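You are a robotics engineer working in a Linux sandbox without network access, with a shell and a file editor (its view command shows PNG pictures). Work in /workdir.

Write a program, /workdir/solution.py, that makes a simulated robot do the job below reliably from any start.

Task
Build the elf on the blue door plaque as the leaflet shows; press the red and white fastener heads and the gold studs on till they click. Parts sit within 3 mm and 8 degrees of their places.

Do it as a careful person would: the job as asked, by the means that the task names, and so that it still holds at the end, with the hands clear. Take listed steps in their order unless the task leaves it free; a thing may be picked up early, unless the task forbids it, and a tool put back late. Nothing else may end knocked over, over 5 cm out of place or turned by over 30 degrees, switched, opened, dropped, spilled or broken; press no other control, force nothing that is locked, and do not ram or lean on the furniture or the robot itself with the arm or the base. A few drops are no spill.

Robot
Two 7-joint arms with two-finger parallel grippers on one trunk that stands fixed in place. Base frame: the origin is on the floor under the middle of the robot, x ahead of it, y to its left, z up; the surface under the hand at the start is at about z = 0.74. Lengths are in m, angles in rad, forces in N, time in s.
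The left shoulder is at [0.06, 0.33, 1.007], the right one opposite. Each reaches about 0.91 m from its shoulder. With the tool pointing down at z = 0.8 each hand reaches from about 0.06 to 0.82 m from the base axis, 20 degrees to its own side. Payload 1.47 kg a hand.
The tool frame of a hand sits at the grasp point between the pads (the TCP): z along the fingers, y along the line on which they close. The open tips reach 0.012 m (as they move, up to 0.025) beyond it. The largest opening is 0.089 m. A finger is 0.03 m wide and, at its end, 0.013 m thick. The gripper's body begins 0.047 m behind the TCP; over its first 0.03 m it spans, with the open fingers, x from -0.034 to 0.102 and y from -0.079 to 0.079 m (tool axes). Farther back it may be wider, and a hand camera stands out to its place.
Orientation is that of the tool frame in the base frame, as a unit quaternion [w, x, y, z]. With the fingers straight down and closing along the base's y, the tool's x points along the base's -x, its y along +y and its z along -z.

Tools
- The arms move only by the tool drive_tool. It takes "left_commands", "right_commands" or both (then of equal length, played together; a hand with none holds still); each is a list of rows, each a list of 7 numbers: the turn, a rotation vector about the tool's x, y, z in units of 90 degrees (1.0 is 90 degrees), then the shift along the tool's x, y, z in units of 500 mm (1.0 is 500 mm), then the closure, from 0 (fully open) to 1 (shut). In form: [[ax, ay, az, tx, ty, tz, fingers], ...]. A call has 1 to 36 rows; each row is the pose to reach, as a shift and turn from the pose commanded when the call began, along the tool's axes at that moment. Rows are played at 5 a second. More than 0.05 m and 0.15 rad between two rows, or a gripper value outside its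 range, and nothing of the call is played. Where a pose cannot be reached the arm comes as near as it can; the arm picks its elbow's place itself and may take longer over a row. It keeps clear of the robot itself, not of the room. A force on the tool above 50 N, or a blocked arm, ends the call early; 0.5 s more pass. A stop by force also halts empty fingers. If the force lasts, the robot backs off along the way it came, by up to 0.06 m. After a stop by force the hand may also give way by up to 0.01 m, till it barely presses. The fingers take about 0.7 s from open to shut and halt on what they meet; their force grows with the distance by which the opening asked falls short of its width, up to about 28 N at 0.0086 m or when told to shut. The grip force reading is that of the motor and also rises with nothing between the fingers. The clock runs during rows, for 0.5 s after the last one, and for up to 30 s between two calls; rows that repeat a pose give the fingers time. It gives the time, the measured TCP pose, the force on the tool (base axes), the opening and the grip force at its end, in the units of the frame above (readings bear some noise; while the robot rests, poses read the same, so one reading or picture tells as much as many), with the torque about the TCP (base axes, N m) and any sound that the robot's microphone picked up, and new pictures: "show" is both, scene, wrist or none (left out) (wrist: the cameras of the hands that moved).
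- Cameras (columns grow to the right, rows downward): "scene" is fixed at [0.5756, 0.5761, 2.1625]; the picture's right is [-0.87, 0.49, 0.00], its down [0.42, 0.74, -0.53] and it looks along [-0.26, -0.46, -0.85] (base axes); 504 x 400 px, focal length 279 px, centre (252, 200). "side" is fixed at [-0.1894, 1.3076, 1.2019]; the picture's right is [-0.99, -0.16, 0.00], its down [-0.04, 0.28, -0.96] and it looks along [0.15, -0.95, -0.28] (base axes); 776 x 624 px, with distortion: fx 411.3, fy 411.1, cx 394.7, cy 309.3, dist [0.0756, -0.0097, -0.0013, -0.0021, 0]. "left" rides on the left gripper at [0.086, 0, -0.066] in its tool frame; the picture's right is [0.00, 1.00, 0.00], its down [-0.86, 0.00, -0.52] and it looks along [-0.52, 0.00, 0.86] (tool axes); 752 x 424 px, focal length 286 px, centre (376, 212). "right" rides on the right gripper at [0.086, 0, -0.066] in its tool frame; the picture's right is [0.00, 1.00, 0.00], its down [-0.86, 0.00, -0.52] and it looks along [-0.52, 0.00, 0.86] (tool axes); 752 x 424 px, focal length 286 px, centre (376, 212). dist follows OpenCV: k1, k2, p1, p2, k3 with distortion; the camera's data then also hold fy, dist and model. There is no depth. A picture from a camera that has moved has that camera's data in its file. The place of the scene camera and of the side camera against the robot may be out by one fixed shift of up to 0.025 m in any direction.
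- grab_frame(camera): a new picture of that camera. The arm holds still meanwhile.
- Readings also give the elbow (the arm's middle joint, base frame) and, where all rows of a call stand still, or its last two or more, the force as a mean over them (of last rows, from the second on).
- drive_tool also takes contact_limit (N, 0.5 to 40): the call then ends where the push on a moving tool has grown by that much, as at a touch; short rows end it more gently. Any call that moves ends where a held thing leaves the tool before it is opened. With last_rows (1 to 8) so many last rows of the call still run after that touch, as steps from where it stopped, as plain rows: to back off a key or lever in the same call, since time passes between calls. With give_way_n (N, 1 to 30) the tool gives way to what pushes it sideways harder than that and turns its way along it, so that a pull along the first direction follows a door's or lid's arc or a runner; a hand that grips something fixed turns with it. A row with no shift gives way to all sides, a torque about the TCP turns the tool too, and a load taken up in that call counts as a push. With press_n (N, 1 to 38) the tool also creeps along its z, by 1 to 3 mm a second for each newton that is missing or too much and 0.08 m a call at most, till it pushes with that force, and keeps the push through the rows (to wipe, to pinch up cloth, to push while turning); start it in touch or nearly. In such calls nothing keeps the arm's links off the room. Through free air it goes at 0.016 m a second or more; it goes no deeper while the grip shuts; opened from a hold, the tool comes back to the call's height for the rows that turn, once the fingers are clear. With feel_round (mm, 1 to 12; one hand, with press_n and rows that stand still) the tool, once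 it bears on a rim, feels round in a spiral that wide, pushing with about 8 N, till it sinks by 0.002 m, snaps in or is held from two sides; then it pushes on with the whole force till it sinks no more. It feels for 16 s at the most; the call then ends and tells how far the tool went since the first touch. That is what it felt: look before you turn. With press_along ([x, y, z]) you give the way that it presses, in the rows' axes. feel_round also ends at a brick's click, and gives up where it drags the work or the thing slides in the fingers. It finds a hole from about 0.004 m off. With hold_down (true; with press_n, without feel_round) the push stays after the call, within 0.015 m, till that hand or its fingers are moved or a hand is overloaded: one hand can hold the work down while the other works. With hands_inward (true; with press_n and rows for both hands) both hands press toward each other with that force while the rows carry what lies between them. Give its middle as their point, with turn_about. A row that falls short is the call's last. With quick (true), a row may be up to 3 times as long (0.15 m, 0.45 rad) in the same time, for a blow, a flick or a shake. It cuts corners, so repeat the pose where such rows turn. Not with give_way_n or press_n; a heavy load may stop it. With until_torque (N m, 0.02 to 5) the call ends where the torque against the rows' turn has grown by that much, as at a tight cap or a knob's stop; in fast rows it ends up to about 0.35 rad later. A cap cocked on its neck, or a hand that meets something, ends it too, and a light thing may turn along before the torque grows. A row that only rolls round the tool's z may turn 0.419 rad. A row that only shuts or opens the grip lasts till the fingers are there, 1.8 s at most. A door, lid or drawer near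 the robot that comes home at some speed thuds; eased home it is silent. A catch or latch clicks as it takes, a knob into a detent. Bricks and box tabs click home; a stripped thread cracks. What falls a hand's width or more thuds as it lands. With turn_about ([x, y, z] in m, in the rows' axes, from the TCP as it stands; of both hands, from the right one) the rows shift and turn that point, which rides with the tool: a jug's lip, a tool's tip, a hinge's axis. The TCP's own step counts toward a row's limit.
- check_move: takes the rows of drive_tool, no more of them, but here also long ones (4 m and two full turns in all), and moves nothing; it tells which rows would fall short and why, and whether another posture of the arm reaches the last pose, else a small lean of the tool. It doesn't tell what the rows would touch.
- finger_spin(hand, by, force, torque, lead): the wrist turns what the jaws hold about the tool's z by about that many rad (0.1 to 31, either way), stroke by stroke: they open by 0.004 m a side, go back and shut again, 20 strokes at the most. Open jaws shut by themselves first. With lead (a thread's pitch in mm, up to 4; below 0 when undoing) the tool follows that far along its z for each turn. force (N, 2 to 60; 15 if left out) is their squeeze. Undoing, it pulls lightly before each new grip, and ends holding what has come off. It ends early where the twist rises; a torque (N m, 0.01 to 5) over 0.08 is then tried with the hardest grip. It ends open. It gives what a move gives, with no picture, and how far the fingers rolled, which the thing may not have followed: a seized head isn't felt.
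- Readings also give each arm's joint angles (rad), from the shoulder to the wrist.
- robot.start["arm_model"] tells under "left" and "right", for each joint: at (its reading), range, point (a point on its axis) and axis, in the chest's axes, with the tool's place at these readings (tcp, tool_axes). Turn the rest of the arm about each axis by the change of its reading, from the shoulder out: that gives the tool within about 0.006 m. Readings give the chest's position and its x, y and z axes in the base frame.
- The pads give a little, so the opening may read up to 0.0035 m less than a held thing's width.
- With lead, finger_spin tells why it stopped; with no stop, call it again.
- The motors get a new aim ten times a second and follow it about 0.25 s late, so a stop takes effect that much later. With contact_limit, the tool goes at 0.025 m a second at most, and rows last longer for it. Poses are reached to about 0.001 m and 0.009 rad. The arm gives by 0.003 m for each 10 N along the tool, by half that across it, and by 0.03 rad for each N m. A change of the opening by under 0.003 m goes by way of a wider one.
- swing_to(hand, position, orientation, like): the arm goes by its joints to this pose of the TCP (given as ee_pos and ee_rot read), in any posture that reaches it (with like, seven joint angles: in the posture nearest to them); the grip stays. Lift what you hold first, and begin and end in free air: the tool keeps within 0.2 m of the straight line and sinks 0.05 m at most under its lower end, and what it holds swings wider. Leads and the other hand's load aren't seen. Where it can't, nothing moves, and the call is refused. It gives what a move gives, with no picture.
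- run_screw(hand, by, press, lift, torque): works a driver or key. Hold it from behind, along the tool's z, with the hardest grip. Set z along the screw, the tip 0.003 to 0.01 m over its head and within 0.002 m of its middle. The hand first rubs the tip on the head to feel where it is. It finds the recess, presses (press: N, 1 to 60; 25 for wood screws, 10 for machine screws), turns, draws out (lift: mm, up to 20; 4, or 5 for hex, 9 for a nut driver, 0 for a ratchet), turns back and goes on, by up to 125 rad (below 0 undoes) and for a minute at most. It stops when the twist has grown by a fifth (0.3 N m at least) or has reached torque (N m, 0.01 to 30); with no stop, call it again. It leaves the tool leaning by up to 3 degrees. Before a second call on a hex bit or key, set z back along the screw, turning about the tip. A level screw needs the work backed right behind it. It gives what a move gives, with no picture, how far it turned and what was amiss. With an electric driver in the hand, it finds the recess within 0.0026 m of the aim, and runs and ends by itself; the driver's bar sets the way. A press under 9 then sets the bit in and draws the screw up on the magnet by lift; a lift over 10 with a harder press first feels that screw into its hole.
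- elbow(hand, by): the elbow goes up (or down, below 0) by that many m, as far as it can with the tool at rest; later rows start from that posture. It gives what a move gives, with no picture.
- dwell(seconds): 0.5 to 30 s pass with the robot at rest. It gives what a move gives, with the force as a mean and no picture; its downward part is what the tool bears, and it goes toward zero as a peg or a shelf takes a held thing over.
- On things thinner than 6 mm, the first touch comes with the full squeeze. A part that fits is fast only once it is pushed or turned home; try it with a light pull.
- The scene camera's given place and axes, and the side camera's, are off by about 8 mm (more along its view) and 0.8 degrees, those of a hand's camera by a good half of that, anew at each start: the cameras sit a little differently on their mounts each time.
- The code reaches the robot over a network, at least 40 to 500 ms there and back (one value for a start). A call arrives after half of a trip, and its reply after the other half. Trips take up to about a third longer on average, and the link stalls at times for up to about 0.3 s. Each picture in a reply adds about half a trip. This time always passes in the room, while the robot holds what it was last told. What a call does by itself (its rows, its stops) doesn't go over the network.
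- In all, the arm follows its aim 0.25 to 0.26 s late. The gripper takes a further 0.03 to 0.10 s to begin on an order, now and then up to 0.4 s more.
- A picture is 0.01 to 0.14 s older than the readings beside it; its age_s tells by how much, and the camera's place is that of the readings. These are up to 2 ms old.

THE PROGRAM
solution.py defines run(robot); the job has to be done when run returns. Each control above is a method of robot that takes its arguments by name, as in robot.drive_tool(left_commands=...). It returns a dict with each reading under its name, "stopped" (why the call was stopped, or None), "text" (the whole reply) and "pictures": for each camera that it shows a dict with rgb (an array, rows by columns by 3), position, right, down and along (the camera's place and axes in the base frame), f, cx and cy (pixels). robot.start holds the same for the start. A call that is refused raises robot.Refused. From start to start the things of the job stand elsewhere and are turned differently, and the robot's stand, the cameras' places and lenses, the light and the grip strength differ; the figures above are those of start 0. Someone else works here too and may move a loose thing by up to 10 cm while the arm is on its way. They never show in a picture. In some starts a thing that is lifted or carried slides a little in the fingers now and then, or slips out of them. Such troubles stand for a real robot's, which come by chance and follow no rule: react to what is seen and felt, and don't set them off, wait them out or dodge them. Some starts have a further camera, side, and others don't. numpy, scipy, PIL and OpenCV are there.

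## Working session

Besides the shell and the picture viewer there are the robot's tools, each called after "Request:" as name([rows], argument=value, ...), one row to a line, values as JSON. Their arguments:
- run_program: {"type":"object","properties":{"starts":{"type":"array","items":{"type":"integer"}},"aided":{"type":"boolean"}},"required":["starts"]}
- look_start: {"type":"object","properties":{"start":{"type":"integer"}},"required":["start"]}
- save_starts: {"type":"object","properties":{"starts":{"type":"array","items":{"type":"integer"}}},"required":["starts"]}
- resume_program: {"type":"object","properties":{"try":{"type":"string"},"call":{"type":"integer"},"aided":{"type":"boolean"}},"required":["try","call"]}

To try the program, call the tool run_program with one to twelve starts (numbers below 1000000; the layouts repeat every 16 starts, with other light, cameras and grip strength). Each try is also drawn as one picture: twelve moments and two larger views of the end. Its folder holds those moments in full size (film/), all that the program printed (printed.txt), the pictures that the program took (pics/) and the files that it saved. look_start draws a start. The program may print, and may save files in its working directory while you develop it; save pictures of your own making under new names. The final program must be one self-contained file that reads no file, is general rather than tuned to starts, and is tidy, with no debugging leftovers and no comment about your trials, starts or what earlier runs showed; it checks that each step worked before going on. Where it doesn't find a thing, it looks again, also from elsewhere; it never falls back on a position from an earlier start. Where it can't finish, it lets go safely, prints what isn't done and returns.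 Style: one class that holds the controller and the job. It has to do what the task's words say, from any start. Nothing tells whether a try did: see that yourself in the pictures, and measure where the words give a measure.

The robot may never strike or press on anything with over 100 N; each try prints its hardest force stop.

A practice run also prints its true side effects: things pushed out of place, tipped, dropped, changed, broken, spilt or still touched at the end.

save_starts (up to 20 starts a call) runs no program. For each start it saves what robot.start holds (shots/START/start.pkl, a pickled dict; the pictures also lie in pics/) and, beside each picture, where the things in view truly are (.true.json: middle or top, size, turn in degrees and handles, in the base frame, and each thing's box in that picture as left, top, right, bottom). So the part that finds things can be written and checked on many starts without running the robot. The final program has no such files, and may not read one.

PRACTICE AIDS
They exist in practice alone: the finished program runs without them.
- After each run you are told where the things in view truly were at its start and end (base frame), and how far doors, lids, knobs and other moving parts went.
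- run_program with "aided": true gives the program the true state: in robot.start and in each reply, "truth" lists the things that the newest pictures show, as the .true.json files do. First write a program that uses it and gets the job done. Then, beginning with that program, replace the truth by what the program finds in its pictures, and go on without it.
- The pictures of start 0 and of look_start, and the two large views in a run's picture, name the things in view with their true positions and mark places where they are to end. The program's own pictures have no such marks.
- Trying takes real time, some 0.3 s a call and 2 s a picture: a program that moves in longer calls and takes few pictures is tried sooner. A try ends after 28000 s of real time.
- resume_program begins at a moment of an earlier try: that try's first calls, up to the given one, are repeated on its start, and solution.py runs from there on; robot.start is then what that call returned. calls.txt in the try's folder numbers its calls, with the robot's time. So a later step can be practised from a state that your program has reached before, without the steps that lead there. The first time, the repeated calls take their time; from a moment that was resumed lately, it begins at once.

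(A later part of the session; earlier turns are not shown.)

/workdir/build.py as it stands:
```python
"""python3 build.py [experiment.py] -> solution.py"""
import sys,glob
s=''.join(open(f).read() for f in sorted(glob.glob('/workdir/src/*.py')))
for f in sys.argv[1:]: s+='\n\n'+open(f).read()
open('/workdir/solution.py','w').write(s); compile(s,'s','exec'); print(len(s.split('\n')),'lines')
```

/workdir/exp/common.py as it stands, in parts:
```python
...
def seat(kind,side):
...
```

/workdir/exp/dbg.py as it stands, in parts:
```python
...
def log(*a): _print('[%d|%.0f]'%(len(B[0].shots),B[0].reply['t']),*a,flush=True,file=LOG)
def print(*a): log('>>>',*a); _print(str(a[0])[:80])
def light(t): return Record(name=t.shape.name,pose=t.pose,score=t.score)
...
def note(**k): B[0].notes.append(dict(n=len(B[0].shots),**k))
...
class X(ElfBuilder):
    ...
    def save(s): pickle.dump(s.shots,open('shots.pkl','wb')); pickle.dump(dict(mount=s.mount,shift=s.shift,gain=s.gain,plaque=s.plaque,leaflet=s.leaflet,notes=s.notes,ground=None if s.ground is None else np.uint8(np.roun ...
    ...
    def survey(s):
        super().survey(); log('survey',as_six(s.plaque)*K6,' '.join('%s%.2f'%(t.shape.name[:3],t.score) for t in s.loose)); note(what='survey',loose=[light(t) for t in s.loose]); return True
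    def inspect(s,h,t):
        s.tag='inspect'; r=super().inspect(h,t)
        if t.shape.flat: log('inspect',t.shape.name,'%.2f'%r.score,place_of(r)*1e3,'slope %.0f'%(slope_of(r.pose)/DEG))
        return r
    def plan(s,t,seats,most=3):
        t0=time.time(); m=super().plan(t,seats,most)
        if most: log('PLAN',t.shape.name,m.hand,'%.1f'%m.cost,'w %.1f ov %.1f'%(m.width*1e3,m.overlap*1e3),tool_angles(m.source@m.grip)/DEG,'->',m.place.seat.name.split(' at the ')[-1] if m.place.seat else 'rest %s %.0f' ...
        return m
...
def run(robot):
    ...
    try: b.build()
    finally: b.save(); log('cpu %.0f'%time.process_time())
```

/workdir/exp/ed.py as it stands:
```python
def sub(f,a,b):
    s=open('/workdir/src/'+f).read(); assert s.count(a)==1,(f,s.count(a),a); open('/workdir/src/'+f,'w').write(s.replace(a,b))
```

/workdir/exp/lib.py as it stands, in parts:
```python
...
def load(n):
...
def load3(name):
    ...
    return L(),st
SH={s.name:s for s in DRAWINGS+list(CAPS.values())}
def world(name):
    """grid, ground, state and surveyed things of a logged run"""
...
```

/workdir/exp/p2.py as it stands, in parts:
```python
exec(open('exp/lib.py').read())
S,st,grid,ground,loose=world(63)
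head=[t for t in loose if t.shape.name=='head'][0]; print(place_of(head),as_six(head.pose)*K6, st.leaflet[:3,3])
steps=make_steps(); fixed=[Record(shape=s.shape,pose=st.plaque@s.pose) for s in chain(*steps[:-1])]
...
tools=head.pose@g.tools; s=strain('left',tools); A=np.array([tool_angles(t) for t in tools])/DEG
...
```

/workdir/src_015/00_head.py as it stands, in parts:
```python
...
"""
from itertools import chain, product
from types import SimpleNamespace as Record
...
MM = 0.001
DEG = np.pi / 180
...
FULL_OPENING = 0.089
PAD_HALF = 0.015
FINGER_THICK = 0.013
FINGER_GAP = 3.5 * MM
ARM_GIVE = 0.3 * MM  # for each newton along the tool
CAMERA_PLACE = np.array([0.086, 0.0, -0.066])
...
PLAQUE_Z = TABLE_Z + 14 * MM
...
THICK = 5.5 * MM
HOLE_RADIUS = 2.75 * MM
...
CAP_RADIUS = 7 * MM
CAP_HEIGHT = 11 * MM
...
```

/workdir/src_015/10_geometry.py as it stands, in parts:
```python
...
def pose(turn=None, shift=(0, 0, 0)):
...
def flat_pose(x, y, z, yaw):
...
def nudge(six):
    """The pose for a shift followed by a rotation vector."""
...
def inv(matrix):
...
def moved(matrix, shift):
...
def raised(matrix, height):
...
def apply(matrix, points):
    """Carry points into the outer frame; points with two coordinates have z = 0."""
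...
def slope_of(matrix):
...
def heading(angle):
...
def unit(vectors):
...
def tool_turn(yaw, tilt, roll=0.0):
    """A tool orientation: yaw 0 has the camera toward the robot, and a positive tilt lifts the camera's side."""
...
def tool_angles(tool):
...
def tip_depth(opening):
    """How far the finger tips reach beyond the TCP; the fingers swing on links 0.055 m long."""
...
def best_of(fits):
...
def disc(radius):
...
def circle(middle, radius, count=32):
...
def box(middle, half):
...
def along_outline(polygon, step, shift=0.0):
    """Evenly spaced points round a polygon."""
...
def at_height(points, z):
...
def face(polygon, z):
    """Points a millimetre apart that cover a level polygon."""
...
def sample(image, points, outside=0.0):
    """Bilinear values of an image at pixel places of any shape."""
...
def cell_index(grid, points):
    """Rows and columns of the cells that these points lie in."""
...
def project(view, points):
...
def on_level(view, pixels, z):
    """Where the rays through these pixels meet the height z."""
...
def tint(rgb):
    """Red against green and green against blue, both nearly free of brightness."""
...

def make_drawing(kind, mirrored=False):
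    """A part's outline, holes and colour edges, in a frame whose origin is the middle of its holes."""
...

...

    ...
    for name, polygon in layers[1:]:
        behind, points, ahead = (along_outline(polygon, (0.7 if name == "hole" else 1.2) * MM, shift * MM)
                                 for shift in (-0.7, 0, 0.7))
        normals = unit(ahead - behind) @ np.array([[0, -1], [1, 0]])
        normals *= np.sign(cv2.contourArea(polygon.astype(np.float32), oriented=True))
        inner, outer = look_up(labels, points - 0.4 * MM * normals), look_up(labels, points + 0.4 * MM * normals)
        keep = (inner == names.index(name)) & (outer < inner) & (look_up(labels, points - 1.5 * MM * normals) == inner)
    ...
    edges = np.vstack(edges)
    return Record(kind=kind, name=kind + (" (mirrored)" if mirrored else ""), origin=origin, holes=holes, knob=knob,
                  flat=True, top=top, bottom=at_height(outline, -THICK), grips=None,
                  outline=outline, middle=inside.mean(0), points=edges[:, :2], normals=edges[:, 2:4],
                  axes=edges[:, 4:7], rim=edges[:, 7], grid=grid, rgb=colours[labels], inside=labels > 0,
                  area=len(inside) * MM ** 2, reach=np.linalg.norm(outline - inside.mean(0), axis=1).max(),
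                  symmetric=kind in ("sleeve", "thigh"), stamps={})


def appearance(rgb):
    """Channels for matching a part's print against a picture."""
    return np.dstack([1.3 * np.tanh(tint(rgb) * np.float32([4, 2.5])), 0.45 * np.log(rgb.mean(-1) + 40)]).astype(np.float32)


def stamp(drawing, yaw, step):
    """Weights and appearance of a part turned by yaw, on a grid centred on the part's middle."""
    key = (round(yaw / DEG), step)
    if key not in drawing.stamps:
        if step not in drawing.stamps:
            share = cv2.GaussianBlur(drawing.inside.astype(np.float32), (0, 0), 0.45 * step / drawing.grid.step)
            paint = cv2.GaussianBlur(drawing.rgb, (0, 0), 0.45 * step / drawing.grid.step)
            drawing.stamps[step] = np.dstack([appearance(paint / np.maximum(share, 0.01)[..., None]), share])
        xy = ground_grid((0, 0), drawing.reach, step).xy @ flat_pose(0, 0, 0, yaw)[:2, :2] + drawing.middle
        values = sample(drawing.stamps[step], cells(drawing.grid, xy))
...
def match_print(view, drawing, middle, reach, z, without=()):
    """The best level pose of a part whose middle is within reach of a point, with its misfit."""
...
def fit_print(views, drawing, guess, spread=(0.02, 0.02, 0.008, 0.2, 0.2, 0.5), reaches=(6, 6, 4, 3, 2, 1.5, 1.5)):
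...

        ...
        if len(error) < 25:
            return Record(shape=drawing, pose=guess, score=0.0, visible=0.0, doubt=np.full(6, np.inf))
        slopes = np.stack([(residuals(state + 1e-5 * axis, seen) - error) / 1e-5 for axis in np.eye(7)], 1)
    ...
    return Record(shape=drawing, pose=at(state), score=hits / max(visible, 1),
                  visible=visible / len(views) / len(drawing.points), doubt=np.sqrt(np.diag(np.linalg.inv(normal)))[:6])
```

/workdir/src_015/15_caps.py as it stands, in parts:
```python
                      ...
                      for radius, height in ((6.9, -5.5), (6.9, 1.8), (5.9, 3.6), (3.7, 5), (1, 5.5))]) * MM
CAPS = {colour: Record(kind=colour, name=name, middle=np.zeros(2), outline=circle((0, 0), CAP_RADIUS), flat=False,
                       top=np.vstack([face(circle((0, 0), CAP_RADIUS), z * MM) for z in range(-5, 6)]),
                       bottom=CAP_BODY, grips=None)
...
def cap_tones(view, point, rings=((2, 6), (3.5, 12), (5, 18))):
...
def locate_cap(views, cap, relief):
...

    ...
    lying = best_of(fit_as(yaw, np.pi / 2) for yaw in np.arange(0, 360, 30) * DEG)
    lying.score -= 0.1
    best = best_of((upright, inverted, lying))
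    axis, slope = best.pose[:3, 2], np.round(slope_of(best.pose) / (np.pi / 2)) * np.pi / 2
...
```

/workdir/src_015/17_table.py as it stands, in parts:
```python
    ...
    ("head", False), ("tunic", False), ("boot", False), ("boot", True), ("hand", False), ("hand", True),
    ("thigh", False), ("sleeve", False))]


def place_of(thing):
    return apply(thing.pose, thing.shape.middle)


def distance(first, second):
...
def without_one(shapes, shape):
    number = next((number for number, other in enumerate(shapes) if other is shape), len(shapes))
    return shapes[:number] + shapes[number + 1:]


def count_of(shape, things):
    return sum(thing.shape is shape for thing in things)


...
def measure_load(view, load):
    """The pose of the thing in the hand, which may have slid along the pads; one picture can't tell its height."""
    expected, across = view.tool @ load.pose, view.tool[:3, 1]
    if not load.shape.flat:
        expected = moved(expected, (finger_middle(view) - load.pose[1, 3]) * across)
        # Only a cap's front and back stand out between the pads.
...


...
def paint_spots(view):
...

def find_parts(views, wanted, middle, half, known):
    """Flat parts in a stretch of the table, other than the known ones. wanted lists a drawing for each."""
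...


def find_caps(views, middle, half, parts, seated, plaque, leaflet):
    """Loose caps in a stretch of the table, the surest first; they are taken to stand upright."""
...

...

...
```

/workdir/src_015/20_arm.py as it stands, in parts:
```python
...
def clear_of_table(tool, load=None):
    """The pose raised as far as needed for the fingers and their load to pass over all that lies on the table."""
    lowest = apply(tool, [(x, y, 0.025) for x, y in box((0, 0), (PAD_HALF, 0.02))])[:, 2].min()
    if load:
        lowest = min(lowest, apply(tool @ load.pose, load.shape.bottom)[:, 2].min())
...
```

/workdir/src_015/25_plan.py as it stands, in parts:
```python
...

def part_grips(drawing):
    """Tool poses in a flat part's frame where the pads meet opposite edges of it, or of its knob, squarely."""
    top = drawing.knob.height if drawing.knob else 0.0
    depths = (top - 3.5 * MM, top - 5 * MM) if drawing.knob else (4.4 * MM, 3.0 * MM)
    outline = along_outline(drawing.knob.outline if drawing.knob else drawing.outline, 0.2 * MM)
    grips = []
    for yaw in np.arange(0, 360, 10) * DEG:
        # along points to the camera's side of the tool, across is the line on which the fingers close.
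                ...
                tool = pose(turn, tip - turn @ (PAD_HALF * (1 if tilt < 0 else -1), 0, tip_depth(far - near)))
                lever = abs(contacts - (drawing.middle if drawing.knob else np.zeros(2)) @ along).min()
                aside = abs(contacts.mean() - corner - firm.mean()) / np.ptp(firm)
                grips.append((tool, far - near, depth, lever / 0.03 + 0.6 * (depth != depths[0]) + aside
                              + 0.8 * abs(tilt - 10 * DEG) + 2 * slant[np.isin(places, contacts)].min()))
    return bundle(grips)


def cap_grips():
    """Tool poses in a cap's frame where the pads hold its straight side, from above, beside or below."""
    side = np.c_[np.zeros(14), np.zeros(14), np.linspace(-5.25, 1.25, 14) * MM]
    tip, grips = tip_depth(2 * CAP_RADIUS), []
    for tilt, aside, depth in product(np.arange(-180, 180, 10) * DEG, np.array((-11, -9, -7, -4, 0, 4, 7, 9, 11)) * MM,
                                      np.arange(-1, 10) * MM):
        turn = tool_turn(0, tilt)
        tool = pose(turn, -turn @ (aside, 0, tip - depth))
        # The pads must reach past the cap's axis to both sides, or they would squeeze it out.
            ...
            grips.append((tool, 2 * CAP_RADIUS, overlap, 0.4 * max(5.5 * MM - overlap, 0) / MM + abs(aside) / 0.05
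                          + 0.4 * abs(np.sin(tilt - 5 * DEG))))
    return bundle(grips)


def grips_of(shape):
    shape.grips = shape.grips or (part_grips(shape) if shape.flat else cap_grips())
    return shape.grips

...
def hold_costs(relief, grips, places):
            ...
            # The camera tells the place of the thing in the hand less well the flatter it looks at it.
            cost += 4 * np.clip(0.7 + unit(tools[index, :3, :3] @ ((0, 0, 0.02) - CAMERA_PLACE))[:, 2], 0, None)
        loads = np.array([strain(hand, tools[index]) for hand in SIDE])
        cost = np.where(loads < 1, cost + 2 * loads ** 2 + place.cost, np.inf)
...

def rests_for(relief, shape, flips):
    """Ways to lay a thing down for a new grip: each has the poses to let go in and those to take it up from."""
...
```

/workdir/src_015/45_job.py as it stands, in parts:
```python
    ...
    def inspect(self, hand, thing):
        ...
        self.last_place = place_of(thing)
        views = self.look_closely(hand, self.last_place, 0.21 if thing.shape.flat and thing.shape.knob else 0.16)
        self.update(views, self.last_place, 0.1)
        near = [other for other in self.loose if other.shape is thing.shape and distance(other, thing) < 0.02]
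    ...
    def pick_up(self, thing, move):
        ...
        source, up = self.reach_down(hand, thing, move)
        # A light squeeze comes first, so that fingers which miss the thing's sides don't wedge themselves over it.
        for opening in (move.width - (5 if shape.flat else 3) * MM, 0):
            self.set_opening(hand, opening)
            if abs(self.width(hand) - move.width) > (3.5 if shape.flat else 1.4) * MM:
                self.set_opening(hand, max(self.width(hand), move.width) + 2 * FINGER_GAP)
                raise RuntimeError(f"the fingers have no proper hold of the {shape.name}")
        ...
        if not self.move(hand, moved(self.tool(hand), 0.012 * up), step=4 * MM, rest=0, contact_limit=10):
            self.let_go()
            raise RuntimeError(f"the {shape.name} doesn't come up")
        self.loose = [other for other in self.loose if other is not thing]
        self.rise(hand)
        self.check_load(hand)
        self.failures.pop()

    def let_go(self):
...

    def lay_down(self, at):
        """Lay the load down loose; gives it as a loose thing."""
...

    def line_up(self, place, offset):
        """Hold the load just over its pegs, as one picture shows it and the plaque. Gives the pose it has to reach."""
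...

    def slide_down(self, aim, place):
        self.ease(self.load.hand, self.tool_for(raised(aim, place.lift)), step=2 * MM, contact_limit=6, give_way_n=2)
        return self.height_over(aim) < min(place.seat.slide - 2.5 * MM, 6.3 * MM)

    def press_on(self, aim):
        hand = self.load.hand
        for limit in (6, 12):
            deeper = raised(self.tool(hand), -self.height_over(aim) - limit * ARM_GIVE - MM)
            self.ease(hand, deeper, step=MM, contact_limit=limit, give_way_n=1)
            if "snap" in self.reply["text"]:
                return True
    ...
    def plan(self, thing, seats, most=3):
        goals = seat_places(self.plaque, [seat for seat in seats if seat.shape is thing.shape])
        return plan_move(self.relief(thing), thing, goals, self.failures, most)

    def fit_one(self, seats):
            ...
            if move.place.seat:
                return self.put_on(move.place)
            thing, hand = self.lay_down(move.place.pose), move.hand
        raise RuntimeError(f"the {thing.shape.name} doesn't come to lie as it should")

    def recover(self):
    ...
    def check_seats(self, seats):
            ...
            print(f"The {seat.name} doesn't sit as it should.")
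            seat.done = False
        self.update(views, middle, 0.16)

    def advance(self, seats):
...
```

```bash
cd /workdir && cat > exp/edit1.py <<'EOF'
exec(open('exp/ed.py').read())
G='10_geometry.py'
sub(G,', visible=0.0, doubt=np.full(6, np.inf))',', visible=0.0)')
sub(G,', doubt=np.sqrt(np.diag(np.linalg.inv(normal)))[:6])',')')
sub(G,'''        behind, points, ahead = (along_outline(polygon, (0.7 if name == "hole" else 1.2) * MM, shift * MM)
                                 for shift in (-0.7, 0, 0.7))
        normals = unit(ahead - behind) @ np.array([[0, -1], [1, 0]])
        normals *= np.sign(cv2.contourArea(polygon.astype(np.float32), oriented=True))
''','''        points, normals = edge_points(polygon, (0.7 if name == "hole" else 1.2) * MM)
''')
sub(G,'''def make_drawing(''','''def edge_points(polygon, step):
    """Evenly spaced points round a polygon, and the outward normal at each."""
    behind, points, ahead = (along_outline(polygon, step, shift * MM) for shift in (-0.7, 0, 0.7))
    way = np.sign(cv2.contourArea(polygon.astype(np.float32), oriented=True))
    return points, way * unit(ahead - behind) @ np.array([[0, -1], [1, 0]])


def make_drawing(''')
s=open('src/'+G).read()
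a=s.index('    return Record(kind=kind, name=kind + (" (mirrored)"'); b=s.index('def appearance')
s=s[:a]+'''    return Record(kind=kind, name=kind + (" (mirrored)" if mirrored else ""), origin=origin, holes=holes, knob=knob,
                  flat=True, face_down=False, top=top, bottom=at_height(outline, -THICK), grips=None, outline=outline,
                  middle=inside.mean(0), points=edges[:, :2], normals=edges[:, 2:4], axes=edges[:, 4:7],
                  rim=edges[:, 7], grid=grid, rgb=colours[labels], inside=labels > 0, area=len(inside) * MM ** 2,
                  reach=np.linalg.norm(outline - inside.mean(0), axis=1).max(), symmetric=kind in ("sleeve", "thigh"),
                  stamps={})


def make_back(drawing):
    """The same part lying face down: plain card, brighter than its holes and than the shadow round it."""
    outline, holes, middle = (points * (-1, 1) for points in (drawing.outline, drawing.holes, drawing.middle))
    rim = edge_points(outline, 1.2 * MM)
    bores = [edge_points(circle(hole, HOLE_RADIUS), 0.7 * MM) for hole in holes]
    points = np.vstack([rim[0]] + [points for points, _ in bores])
    return Record(kind=drawing.kind, name=f"face-down {drawing.name}", front=drawing, holes=holes, knob=None, flat=True,
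                  face_down=True, top=face(outline, 0), bottom=at_height(outline, -THICK), grips=None, outline=outline,
                  middle=middle, points=points, normals=np.vstack([rim[1]] + [-normals for _, normals in bores]),
                  axes=np.tile((0, 0, -1 / 45), (len(points), 1)), rim=np.zeros(len(points)),
                  symmetric=drawing.symmetric)


'''+s[b:]
open('src/'+G,'w').write(s)

C='15_caps.py'
sub(C,'flat=False,\n                       top=','flat=False,\n                       face_down=False, top=')
sub(C,'''    lying.score -= 0.1
''','''    lying.score += 0.05 if abs(cap.pose[2, 2]) < 0.7 else -0.1
''')

T='17_table.py'
sub(T,'''    ("thigh", False), ("sleeve", False))]
''','''    ("thigh", False), ("sleeve", False))]
BACKS = [make_back(drawing) for drawing in DRAWINGS]


def face_up(shape):
    return shape.front if shape.face_down else shape
''')
sub(T,'''other in enumerate(shapes) if other is shape)''','''other in enumerate(shapes) if other is face_up(shape))''')
sub(T,'''    return sum(thing.shape is shape for thing in things)''','''    return sum(face_up(thing.shape) is face_up(shape) for thing in things)''')
sub(T,'''    expected, across = view.tool @ load.pose, view.tool[:3, 1]
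    if not load.shape.flat:
''','''    view = Record(**vars(view))
    expected, across = view.tool @ load.pose, view.tool[:3, 1]
    if load.shape.flat:
        # The hand may throw a deep shadow on the part.
        spots = load.shape.top[::5]
        shown, paint = sample(view.rgb, project(view, apply(expected, spots))), load.shape.rgb[cell_index(load.shape.grid, spots)]
        view.rgb = view.rgb * np.float32(np.clip(0.8 * np.median(paint.sum(1) / (shown.sum(1) + 1)), 1, 3))
    else:
''')
s=open('src/'+T).read()
a=s.index('def find_parts('); b=s.index('def find_caps(')
s=s[:a]+'''def hole_spots(view):
    """Where the picture shows dark dots on plain card, taken to lie at the plaque's height."""
    shade = cv2.GaussianBlur(view.rgb[..., 2], (0, 0), 1.3)
    dark = (shade == cv2.erode(shade, disc(4))) & (shade < 0.75 * cv2.morphologyEx(shade, cv2.MORPH_CLOSE, disc(7)))
    spots = []
    for place in on_level(view, np.argwhere(dark & (view.free > 0))[:, ::-1], PLAQUE_Z):
        ring = cap_tones(view, place, ((5.2, 12),))
        if sees(view, place) and abs(tint(ring)).max() < 0.055 and ring[:, 2].min() > max(0.75 * ring[:, 2].max(), 60):
            spots.append(place)
    return spots


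def find_prints(views, wanted, middle, half, known):
    """Fits of the parts that lie face up, found by their paint."""
    spots = [(np.linalg.norm(place - view.camera[:3, 3]), place, area, view) for view in views
             for place, area in paint_spots(view) if (abs(place - middle)[:2] < half).all() and sees(view, place)]
    fits = []
    for _, place, area, view in sorted(spots, key=lambda spot: spot[0]):
        sure = [fit for fit in fits if fit.score > 0.85]
        if any(covers(thing, place, 4 * MM) for thing in known + sure):
            continue
        left = [drawing for drawing in DRAWINGS
                if sum(shape is drawing for shape in wanted) > count_of(drawing, sure) and area < 1.3 * drawing.area]
        matches = [match_print(view, drawing, place, drawing.reach * 0.75, PLAQUE_Z, known + sure) for drawing in left]
        tries = [fit_print([view], match.shape, match.pose) for match in matches if match.misfit < 0.17]
        tries = [fit for fit in tries if fit.score > 0.55 and fit.visible > 0.6]
        if tries:
            best = best_of(tries)
            fits.append(Record(shape=best.shape, pose=fit_in_space(views, view, best).pose, score=best.score))
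    return fits


def find_backs(views, wanted, middle, half):
    """Fits of the parts that lie face down, found by pairs of their holes."""
    backs, fits = [back for back in BACKS if any(shape is back.front for shape in wanted)], []
    for view in views if backs else ():
        eye = view.camera[:3, 3]
        spots = [place for place in hole_spots(view) if (abs(place - middle)[:2] < half + 0.03).all()]
        for (first, second), back in product(permutations(spots, 2), backs):
            span, seen = back.holes[1] - back.holes[0], (second - first)[:2]
            between = eye + ((first + second) / 2 - eye) * np.linalg.norm(span) / np.linalg.norm(seen)
            if -0.035 < between[2] - PLAQUE_Z < 0.035:
                guess = flat_pose(*between, np.arctan2(*seen[::-1]) - np.arctan2(*span[::-1]))
                fit = fit_print([view], back, guess @ pose(None, (*-back.holes[:2].mean(0), 0)))
                if fit.score > 0.6 and fit.visible > 0.6:
                    fits.append(Record(shape=back, pose=fit_in_space(views, view, fit).pose, score=fit.score))
    return fits


def find_parts(views, wanted, middle, half, known):
    """Flat parts in a stretch of the table, other than the known ones. wanted lists a drawing for each."""
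    found = []
    fits = find_prints(views, wanted, middle, half, known) + find_backs(views, wanted, middle, half)
    for fit in sorted(fits, key=lambda fit: -fit.score):
        spare = sum(shape is face_up(fit.shape) for shape in wanted) > count_of(fit.shape, found)
        if spare and fit.score > 0.6 and not any(covers(other, place_of(fit)) for other in found):
            found.append(fit)
    return found


'''+s[b:]
open('src/'+T,'w').write(s)
sub('00_head.py','from itertools import chain, product','from itertools import chain, permutations, product')
EOF
python3 exp/edit1.py && cat > exp/k2.py <<'EOF'
exec(open('exp/lib.py').read())
S,st=load3(67); W=[SH[n] for n in('hand','hand (mirrored)','sleeve','thigh','boot','boot (mirrored)','head','tunic')]
for i in range(339,375,2):
    V=[S[i],S[i+1]]; t0=time.time(); F=find_backs(V,W,st.plaque[:3,3],np.array(.5))
    print(i,len(hole_spots(V[0])),'%.1fs'%(time.time()-t0),' | '.join('%s %.2f %s %.0f'%(f.shape.name[10:],f.score,np.int32(place_of(f)*1e3),slope_of(f.pose)/DEG) for f in F))
EOF
./py exp/k2.py
```

```text
339 6 0.9s hand (mirrored) 0.92 [543  41 759] 3 | hand (mirrored) 0.91 [543  41 759] 3
341 1 0.1s 
343 1 1.0s hand (mirrored) 0.90 [544  40 761] 2 | hand 0.87 [ 633 -164  766] 4
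345 7 1.2s hand (mirrored) 0.91 [544  39 761] 1 | hand 0.86 [ 633 -166  760] 2 | hand 0.86 [ 633 -166  760] 2
347 5 1.5s hand 0.90 [ 633 -166  760] 1 | hand (mirrored) 0.89 [545  40 762] 2 | hand 0.87 [ 633 -166  760] 1
349 6 1.3s hand (mirrored) 0.90 [543  41 759] 1 | hand 0.87 [ 633 -166  759] 1 | hand (mirrored) 0.88 [543  41 759] 1 | hand 0.88 [ 633 -166  759] 1
351 9 1.4s hand (mirrored) 0.81 [543  40 761] 1 | hand 0.86 [ 634 -167  760] 2
353 3 0.4s hand 0.80 [ 635 -167  761] 2
355 0 0.3s hand (mirrored) 0.89 [546  45 765] 1
357 8 1.1s hand (mirrored) 0.91 [543  40 759] 0 | hand (mirrored) 0.90 [543  40 759] 0
359 5 0.6s hand (mirrored) 0.91 [542  41 762] 4
361 0 0.2s 
363 0 0.2s 
365 11 2.6s 
367 0 0.8s hand (mirrored) 0.89 [543  40 760] 3 | hand 0.85 [ 633 -164  767] 4
369 10 2.0s hand (mirrored) 0.92 [543  41 759] 1 | hand 0.89 [ 633 -166  760] 2 | hand 0.87 [ 633 -166  760] 2
371 6 1.5s hand 0.81 [ 633 -166  759] 1 | hand 0.86 [ 633 -166  759] 0 | hand (mirrored) 0.88 [546  40 762] 2
373 8 0.8s hand 0.85 [ 635 -165  765] 5 | hand (mirrored) 0.90 [543  40 759] 2
```

```bash
cd /workdir && cat > exp/edit2.py <<'EOF'
exec(open('exp/ed.py').read())
A='20_arm.py'
sub(A,'''    lowest = apply(tool, [(x, y, 0.025) for x, y in box((0, 0), (PAD_HALF, 0.02))])[:, 2].min()
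''','''    lowest = apply(tool, np.vstack([at_height(box((0, 0), (PAD_HALF, 0.02)), 0.025), GRIPPER_SKIN]))[:, 2].min()
''')
sub(A,'"""The pose raised as far as needed for the fingers and their load','"""The pose raised as far as needed for the hand and its load')
P='25_plan.py'
sub(P,'''def part_grips(drawing):
    """Tool poses in a flat part's frame where the pads meet opposite edges of it, or of its knob, squarely."""
    top = drawing.knob.height if drawing.knob else 0.0
    depths = (top - 3.5 * MM, top - 5 * MM) if drawing.knob else (4.4 * MM, 3.0 * MM)
    outline = along_outline(drawing.knob.outline if drawing.knob else drawing.outline, 0.2 * MM)
    grips = []
''','''def edge_grips(outline, top, depths, pivot):
    """Grips where the pads meet opposite edges of an outline squarely; those far from the pivot cost more."""
    outline, grips = along_outline(outline, 0.2 * MM), []
''')
sub(P,'''lever = abs(contacts - (drawing.middle if drawing.knob else np.zeros(2)) @ along).min()''','''lever = abs(contacts - pivot @ along).min()''')
sub(P,'''.min()))
    return bundle(grips)
''','''.min()))
    return grips


def part_grips(drawing):
    """Tool poses in a flat part's frame: on its knob, if it has one, and on its edges."""
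    knob = drawing.knob
    if not knob:
        return edge_grips(drawing.outline, 0, (4.4 * MM, 3 * MM), np.zeros(2))
    return (edge_grips(knob.outline, knob.height, knob.height - np.array((3.5, 5)) * MM, drawing.middle)
            + [(*grip, cost + 3) for *grip, cost in edge_grips(drawing.outline, 0, (4.4 * MM,), drawing.middle)])
''')
sub(P,'''pads hold its straight side, from above, beside or below."""''','''pads hold its straight side, from any way, or else its two ends."""''')
sub(P,'''    for tilt, aside, depth in product(np.arange(-180, 180, 10) * DEG, np.array((-11, -9, -7, -4, 0, 4, 7, 9, 11)) * MM,
                                      np.arange(-1, 10) * MM):
''','''    asides = np.array((-11, -9, -7, -4, 0, 4, 7, 9, 11)) * MM
    for tilt, aside, depth in product(np.arange(-180, 180, 10) * DEG, asides, np.arange(-1, 10) * MM):
''')
sub(P,'''5 * DEG))))
    return bundle(grips)
''','''5 * DEG))))
    for way, aside, depth in product((-1, 1), asides, np.array((3, 4.5, 6)) * MM):
        turn = np.array([(0, way, 0), (0, 0, way), (1, 0, 0)]).T
        tool = pose(turn, -turn @ (aside, 0, tip_depth(CAP_HEIGHT) - depth))
        grips.append((tool, CAP_HEIGHT, depth + MM, 4 - 0.4 * depth / MM + abs(aside) / 0.02))
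    return grips
''')
sub(P,'shape.grips or (part_grips(shape) if shape.flat else cap_grips())','shape.grips or bundle(part_grips(shape) if shape.flat else cap_grips())')
sub(P,'''            cost += 4 * np.clip(0.7 + unit(tools[index, :3, :3] @ ((0, 0, 0.02) - CAMERA_PLACE))[:, 2], 0, None)
''','''            cost += 0.4 / unit(tools[index, :3, :3] @ ((0, 0, 0.02) - CAMERA_PLACE))[:, 2] ** 2 - 0.4
''')
sub(P,'''def rests_for(''','''def toppling_places(relief, back):
    """Poses in which a face-down part stands on its edge, past upright, and falls face up onto a free place."""
    places = []
    for place, way in product(free_places(relief, back.front)[::2], heading(np.arange(0, 360, 40) * DEG)):
        lying = place.pose @ nudge((0, 0, 0, 0, np.pi, 0))
        foot = min(apply(lying, back.outline), key=lambda point: point[:2] @ way)
        for lean, drop, cost in ((60, 2, 0), (70, 2, 0.8), (60, 14, 1.2), (70, 14, 2)):
            at = nudge((*foot, *lean * DEG * way[::-1] * (1, -1), 0)) @ moved(lying, -foot)
            places.append(Record(pose=raised(at, drop * MM), cost=0.3 * place.cost + cost, seat=None))
    return places


def rests_for(''')
J='45_job.py'
sub(J,'''self.look_closely(hand, self.last_place, 0.21 if thing.shape.flat and thing.shape.knob else 0.16)
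''','''self.look_closely(hand, self.last_place, 0.21 if thing.shape.flat and thing.shape.knob else 0.16,
                                  (0, 0.9, -0.9, 1.6)[self.misses(thing) % 4])
''')
sub(J,'''        # A light squeeze comes first''','''        widths = ((move.width - 3.5 * MM, move.width + 3.5 * MM) if shape.flat
                  else (move.width - 1.4 * MM, 2 * CAP_RADIUS + 1.4 * MM))
        # A light squeeze comes first''')
sub(J,'''            if abs(self.width(hand) - move.width) > (3.5 if shape.flat else 1.4) * MM:
''','''            if not widths[0] < self.width(hand) < widths[1]:
''')
sub(J,'''            self.let_go()
            raise RuntimeError(f"the {shape.name} doesn't come up")''','''            self.check_load(hand)
            self.let_go()
            raise RuntimeError(f"the {shape.name} doesn't come up")''')
s=open('src/'+J).read()
a=s.index('    def lay_down('); b=s.index('    def line_up(')
s=s[:a]+'''    def lower(self, at):
        """Bring the load to this pose, or till it touches down."""
        hand = self.load.hand
        self.travel(hand, self.tool_for(at))
        if self.ease(hand, self.tool_for(raised(at, 8 * MM)), step=0.01, contact_limit=4, rest=0):
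            self.ease(hand, self.tool_for(at), step=2.5 * MM, contact_limit=3)
        self.check_load(hand)

    def lay_down(self, at):
        """Lay the load down loose; gives it as a loose thing."""
        self.lower(at)
        self.loose.append(Record(shape=self.load.shape, pose=self.tool(self.load.hand) @ self.load.pose, score=1.0))
        self.let_go()
        return self.loose[-1]

    def topple(self, at):
        """Stand a face-down part on its edge, let it fall over, and look where it has come to lie."""
        self.lower(at)
        hand, self.load, self.last_place = self.load.hand, None, np.r_[at[:2, 3], PLAQUE_Z]
        self.set_opening(hand, FULL_OPENING)
        self.move(hand, raised(self.tool(hand), 0.06), step=0.015)
        self.look_round(self.last_place)

'''+s[b:]
a=s.index('    def slide_down('); b=s.index('    def press_on(')
s=s[:a]+'''    def slide_down(self, aim, place):
        """Push a flat part down its pegs; where it catches on their tips, the next push gives way more softly."""
        hand = self.load.hand
        arrived = self.ease(hand, self.tool_for(raised(aim, place.lift)), step=2 * MM, contact_limit=6, give_way_n=2)
        for _ in range(2):
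            if not arrived and (left := self.height_over(aim) - place.lift) > 1.5 * MM:
                arrived = self.ease(hand, raised(self.tool(hand), -left), step=MM, contact_limit=6, give_way_n=1)
        return self.height_over(aim) < min(place.seat.slide - 3 * MM, 6.3 * MM)

'''+s[b:]
open('src/'+J,'w').write(s)
sub(J,'''        goals = seat_places(self.plaque, [seat for seat in seats if seat.shape is thing.shape])
        return plan_move(self.relief(thing), thing, goals, self.failures, most)
''','''        relief, own = self.relief(thing), [seat for seat in seats if seat.shape is thing.shape]
        goals = toppling_places(relief, thing.shape) if thing.shape.face_down else seat_places(self.plaque, own)
        return plan_move(relief, thing, goals, self.failures, most)
''')
sub(J,'''                return self.put_on(move.place)
''','''                return self.put_on(move.place)
            if thing.shape.face_down and slope_of(move.place.pose) > np.pi / 2:
                return self.topple(move.place.pose)
''')
sub(J,'''            seat.done = False
        self.update''','''            seat.done = False
            self.loose.append(Record(shape=seat.shape, pose=plaque @ seat.pose, score=1.0))
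        self.update''')
EOF
python3 exp/edit2.py && cat > exp/p3.py <<'EOF'
exec(open('exp/lib.py').read())
S,st,grid,ground,loose=world(67); steps=make_steps(); P=st.plaque
fixed=[Record(shape=s.shape,pose=P@s.pose) for s in chain(*steps[:2],steps[2][:2])]+[t for t in loose if not t.shape.flat or t.shape.name=='head']
F=find_parts([S[347],S[348]],[SH['hand'],SH['hand (mirrored)']],P[:3,3],np.array(.5),fixed)
for t in F:
    rel=make_relief(grid,ground,P,st.leaflet,fixed+[f for f in F if f is not t]); t0=time.time(); G=toppling_places(rel,t.shape)
    m=plan_move(rel,t,G,[]); print(t.shape.name,len(G),len(t.shape.grips.tools),'%.1f'%m.cost,m.hand,m.width,tool_angles(m.source@m.grip)/DEG,m.place.pose[:3,3],slope_of(m.place.pose)/DEG,tool_angles(m.place.pose@m.grip)/DEG,'%.0fs'%(time.time()-t0))
for B in BACKS:
    rel=make_relief(grid,ground,P,st.leaflet,fixed); t=Record(shape=B,pose=flat_pose(.6,.3,.7605,1.)); t0=time.time(); G=toppling_places(rel,t.shape)
    m=plan_move(rel,t,G,[]); print(t.shape.name,len(G),len(t.shape.grips.tools),'%.1f'%m.cost,m.hand,'%.1f'%(m.width*1e3),tool_angles(m.source@m.grip)/DEG,m.place.pose[:3,3],slope_of(m.place.pose)/DEG,tool_angles(m.place.pose@m.grip)/DEG,'%.0fs'%(time.time()-t0))
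EOF
T=560 ./py exp/p3.py; sed -i 's/world(63)/world("015_start63")/' exp/p2.py
```

```text
face-down hand 1080 911 3.2 right 0.0451867173189447 [-66.53  65.97   0.87] [ 0.67 -0.09  0.77] 110.0 [100. -45.   0.] 4s
face-down hand (mirrored) 1080 913 4.7 left 0.03211599599702842 [179.63  55.39  -4.32] [ 0.65 -0.02  0.77] 110.0 [-100.  -55.    0.] 4s
face-down head 1080 53 5.6 left 31.7 [87.3 55.   0. ] [0.53 0.14 0.79] 120.00000000000001 [-113.13  -64.     20.06] 4s
face-down tunic 1080 13 14.5 left 67.3 [107.3  30.   -0. ] [0.63 0.18 0.76] 0.0 [80. 30.  0.] 3s
face-down boot 1080 1255 3.3 left 42.5 [87.3 65.  -0. ] [0.47 0.02 0.81] 110.0 [163.78 -40.84  38.39] 4s
face-down boot (mirrored) 1080 1255 3.4 left 42.4 [97.3 65.   0. ] [0.52 0.01 0.79] 110.00000000000001 [-100.  -45.    0.] 4s
face-down hand 1080 911 3.1 left 33.7 [97.3 65.   0. ] [ 0.69 -0.01  0.81] 110.00000000000001 [-100.  -45.    0.] 2s
face-down hand (mirrored) 1080 913 4.2 right 27.6 [-172.7   65.     0. ] [ 0.51 -0.15  0.81] 110.0 [-174.09  -44.51  -13.23] 3s
face-down thigh 540 630 3.1 left 34.0 [67.3 65.   0. ] [0.63 0.01 0.79] 110.0 [-100.  -45.   -0.] 2s
face-down sleeve 540 623 4.1 left 28.1 [67.3 65.   0. ] [0.63 0.01 0.8 ] 110.0 [-100.  -45.   -0.] 2s
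```

```bash
cd /workdir && diff -rq src src_015; python3 build.py exp/dbg.py && cat > exp/k3.py <<'EOF'
exec(open('exp/lib.py').read())
out=[]
for r in ('015_start48','015_start50','015_start51','015_start52','015_start53','015_start63'):
    S,st=load3(r)
    for k in st.notes:
        if k['what']=='load' and SH[k['name']].flat:
            v=S[k['n']-1]; sh=SH[k['name']]; L=Record(shape=sh,pose=inv(v.tool)@S.raw[k['n']-1].tool@inv(S.raw[k['n']-1].tool)@k['pose'])
            f=measure_load(v,L); d=np.linalg.norm((apply(f,sh.holes)-apply(k['fit'],sh.holes))[:,:2],axis=1).max()*1e3
            spots=sh.top[::5]; g=np.median(sh.rgb[cell_index(sh.grid,spots)].sum(1)/(sample(v.rgb,project(v,apply(f,spots))).sum(1)+1))
            s0=refit([v],sh,f,1e-5,1e-5,1e-4,1e-4).score; v.rgb=v.rgb*np.float32(np.clip(.8*g,1,3)); s1=refit([v],sh,f,1e-5,1e-5,1e-4,1e-4).score
            out.append((r[-2:],k['n'],sh.name,d,g,s0,s1))
print(len(out),'median change %.2f, scores %.2f -> %.2f'%tuple(np.median([(o[3],o[5],o[6]) for o in out],0)))
for o in sorted(out,key=lambda o:-o[3])[:10]: print('%s %d %s d %.2f gain %.1f %.2f -> %.2f'%o)
print(sorted(round(o[6],2) for o in out)[:8])
EOF
./py exp/k3.py; ./py exp/p2.py | tail -1
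```

```text
Files src/00_head.py and src_015/00_head.py differ
Files src/10_geometry.py and src_015/10_geometry.py differ
Files src/15_caps.py and src_015/15_caps.py differ
Files src/17_table.py and src_015/17_table.py differ
Files src/20_arm.py and src_015/20_arm.py differ
Files src/25_plan.py and src_015/25_plan.py differ
Files src/45_job.py and src_015/45_job.py differ
2152 lines
83 median change 0.03, scores 0.66 -> 0.72
52 32 sleeve d 2.42 gain 2.7 0.45 -> 0.72
52 35 sleeve d 2.28 gain 3.1 0.40 -> 0.72
52 33 sleeve d 1.89 gain 2.9 0.41 -> 0.70
52 34 sleeve d 1.69 gain 2.9 0.40 -> 0.69
52 31 sleeve d 1.54 gain 3.0 0.31 -> 0.61
52 59 boot d 0.82 gain 2.4 0.41 -> 0.55
48 51 boot (mirrored) d 0.66 gain 1.5 0.60 -> 0.63
51 38 sleeve d 0.57 gain 2.2 0.62 -> 0.70
51 35 sleeve d 0.44 gain 2.4 0.60 -> 0.66
51 36 sleeve d 0.40 gain 2.2 0.69 -> 0.77
[np.float64(0.49), np.float64(0.53), np.float64(0.55), np.float64(0.58), np.float64(0.59), np.float64(0.6), np.float64(0.61), np.float64(0.61)]
6.9795458523474 left [169.64  37.49   3.33] head [0.66 0.11 0.77] [-118.23   45.      0.  ] 31.640212059020996
```

```bash
cd /workdir && python3 - <<'EOF'
exec(open('exp/ed.py').read())
sub('25_plan.py','''            cost += 0.4 / unit(tools[index, :3, :3] @ ((0, 0, 0.02) - CAMERA_PLACE))[:, 2] ** 2 - 0.4
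''','''            cost += 0.4 / unit(tools[index, :3, :3] @ (FINGER_TIPS - CAMERA_PLACE))[:, 2] ** 2 - 0.4
            # A part that is held far from its holes turns in the fingers when the pegs rub.
            cost += ((grips.tools[index, :2, :3] @ FINGER_TIPS + grips.tools[index, :2, 3]) ** 2).sum(1) / 0.035 ** 2
''')
sub('00_head.py','FINGER_GAP =','FINGER_TIPS = np.array([0.0, 0.0, 0.02])\nFINGER_GAP =')
EOF
cat > exp/e_drop.py <<'EOF'
class Y(X):
    def put_on(s,P):
        sh=s.load.shape; h=s.load.hand; r=s.rng
        if P.seat.name not in s.tried and r.random()<(.6 if sh.flat else .35):
            s.tried.add(P.seat.name); a,b=s.tool(h),s.tool_for(s.plaque@P.aim)
            T=moved(b,(a-b)[:3,3]*(0 if r.random()<.45 else r.random()))
            if sh.flat and not sh.knob and r.random()<.6:
                y,t,_=tool_angles(a); Q=[pose(tool_turn(y+d,-50*DEG if t>10*DEG else 80*DEG),T[:3,3]) for d in np.arange(0,6.2,.3)]
                Q=np.array([clear_of_table(q,s.load) for q in Q]); k=strain(h,Q)
                if k.min()<.8: T=Q[k.argmin()]
            s.travel(h,T); at=s.tool(h)@s.load.pose
            log('DROP',sh.name,at[:3,3]*1e3,'%.0f'%(slope_of(at)/DEG)); s.set_opening(h,s.width(h)+.02); s.set_opening(h,0)
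            s.check_load(h)
        s.tried.add(P.seat.name); super().put_on(P)
    def search(s,seats):
        s.vain+=1
        if s.vain>3:
            log('GIVE UP',[x.name for x in seats]); s.vain=0
            if seats[0].shape.flat: raise SystemExit
            for x in seats: x.done=True
            raise RuntimeError('skipped')
        super().search(seats)
    def let_go(s):
        if s.tag=='hover': s.vain=0
        super().let_go()
def run(robot):
    b=Y(robot); b.tried=set(); b.vain=0; b.rng=np.random.default_rng(int(abs(robot.start['left_ee_pos'][0])*1e4))
    try: b.build()
    except SystemExit: _print('gave up')
    finally: b.save(); log('cpu %.0f'%time.process_time())
EOF
python3 - <<'EOF'
s=open('/workdir/exp/dbg.py').read()
s=s.replace("def print(*a): log('>>>',*a); _print(str(a[0])[:80])","def print(*a): log('>>>',*a); str(a[0]).startswith('Trouble') or _print(str(a[0])[:80])")
s=s.replace("' '.join('%s%.2f'%(t.shape.name[:3],t.score) for t in s.loose))\n    def check","' '.join('%s%.2f'%(t.shape.name[:3],t.score) for t in s.loose if t.shape.flat or t.score>.7)); note(what='round',loose=[light(t) for t in s.loose])\n    def check")
s=s.replace("t.shape.name,'%.2f'%r.score,place_of(r)*1e3,'slope %.0f'%(slope_of(r.pose)/DEG))","t.shape.name,'%.2f'%r.score,place_of(r)*1e3,'slope %.0f'%(slope_of(r.pose)/DEG)); note(what='part',name=t.shape.name,pose=t.pose,fit=r.pose)")
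s=s.replace("        if most: log('PLAN'","        if most and m.cost==np.inf: note(what='inf',thing=light(t),loose=[light(x) for x in s.loose if x is not t],seated=[x.name for x in chain(*s.steps) if x.done],plaque=s.plaque)\n        if most: log('PLAN'")
open('/workdir/exp/dbg.py','w').write(s)
EOF
sed -i 's/for s in DRAWINGS+list(CAPS.values())}/for s in DRAWINGS+BACKS+list(CAPS.values())}/' exp/lib.py
python3 build.py exp/dbg.py exp/e_drop.py && ./py exp/p2.py | tail -1; df -h /workdir | tail -1; du -sh runs
```

```text
2188 lines
11.419490812624467 left [-157.07   57.48   -5.14] None [0.76 0.36 0.76] [-110.   65.    0.] 27.149556398391724
/dev/vda        252G  3.5G   78G   5% /
2.0G	runs
```

```bash
cd /workdir && ls && wc -l src/*.py solution.py && ls runs | tail -5
```

```text
build.py
exp
mont.py
pics
py
runs
sh.py
shots
show.py
solution.py
src
src_015
start0
v
    80 src/00_head.py
   129 src/05_data.py
   448 src/10_geometry.py
   169 src/15_caps.py
   333 src/17_table.py
   129 src/20_arm.py
   286 src/25_plan.py
   184 src/40_controller.py
   327 src/45_job.py
     4 src/50_run.py
  2187 solution.py
  4276 total
015_start51
015_start52
015_start53
015_start63
017_start67
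```

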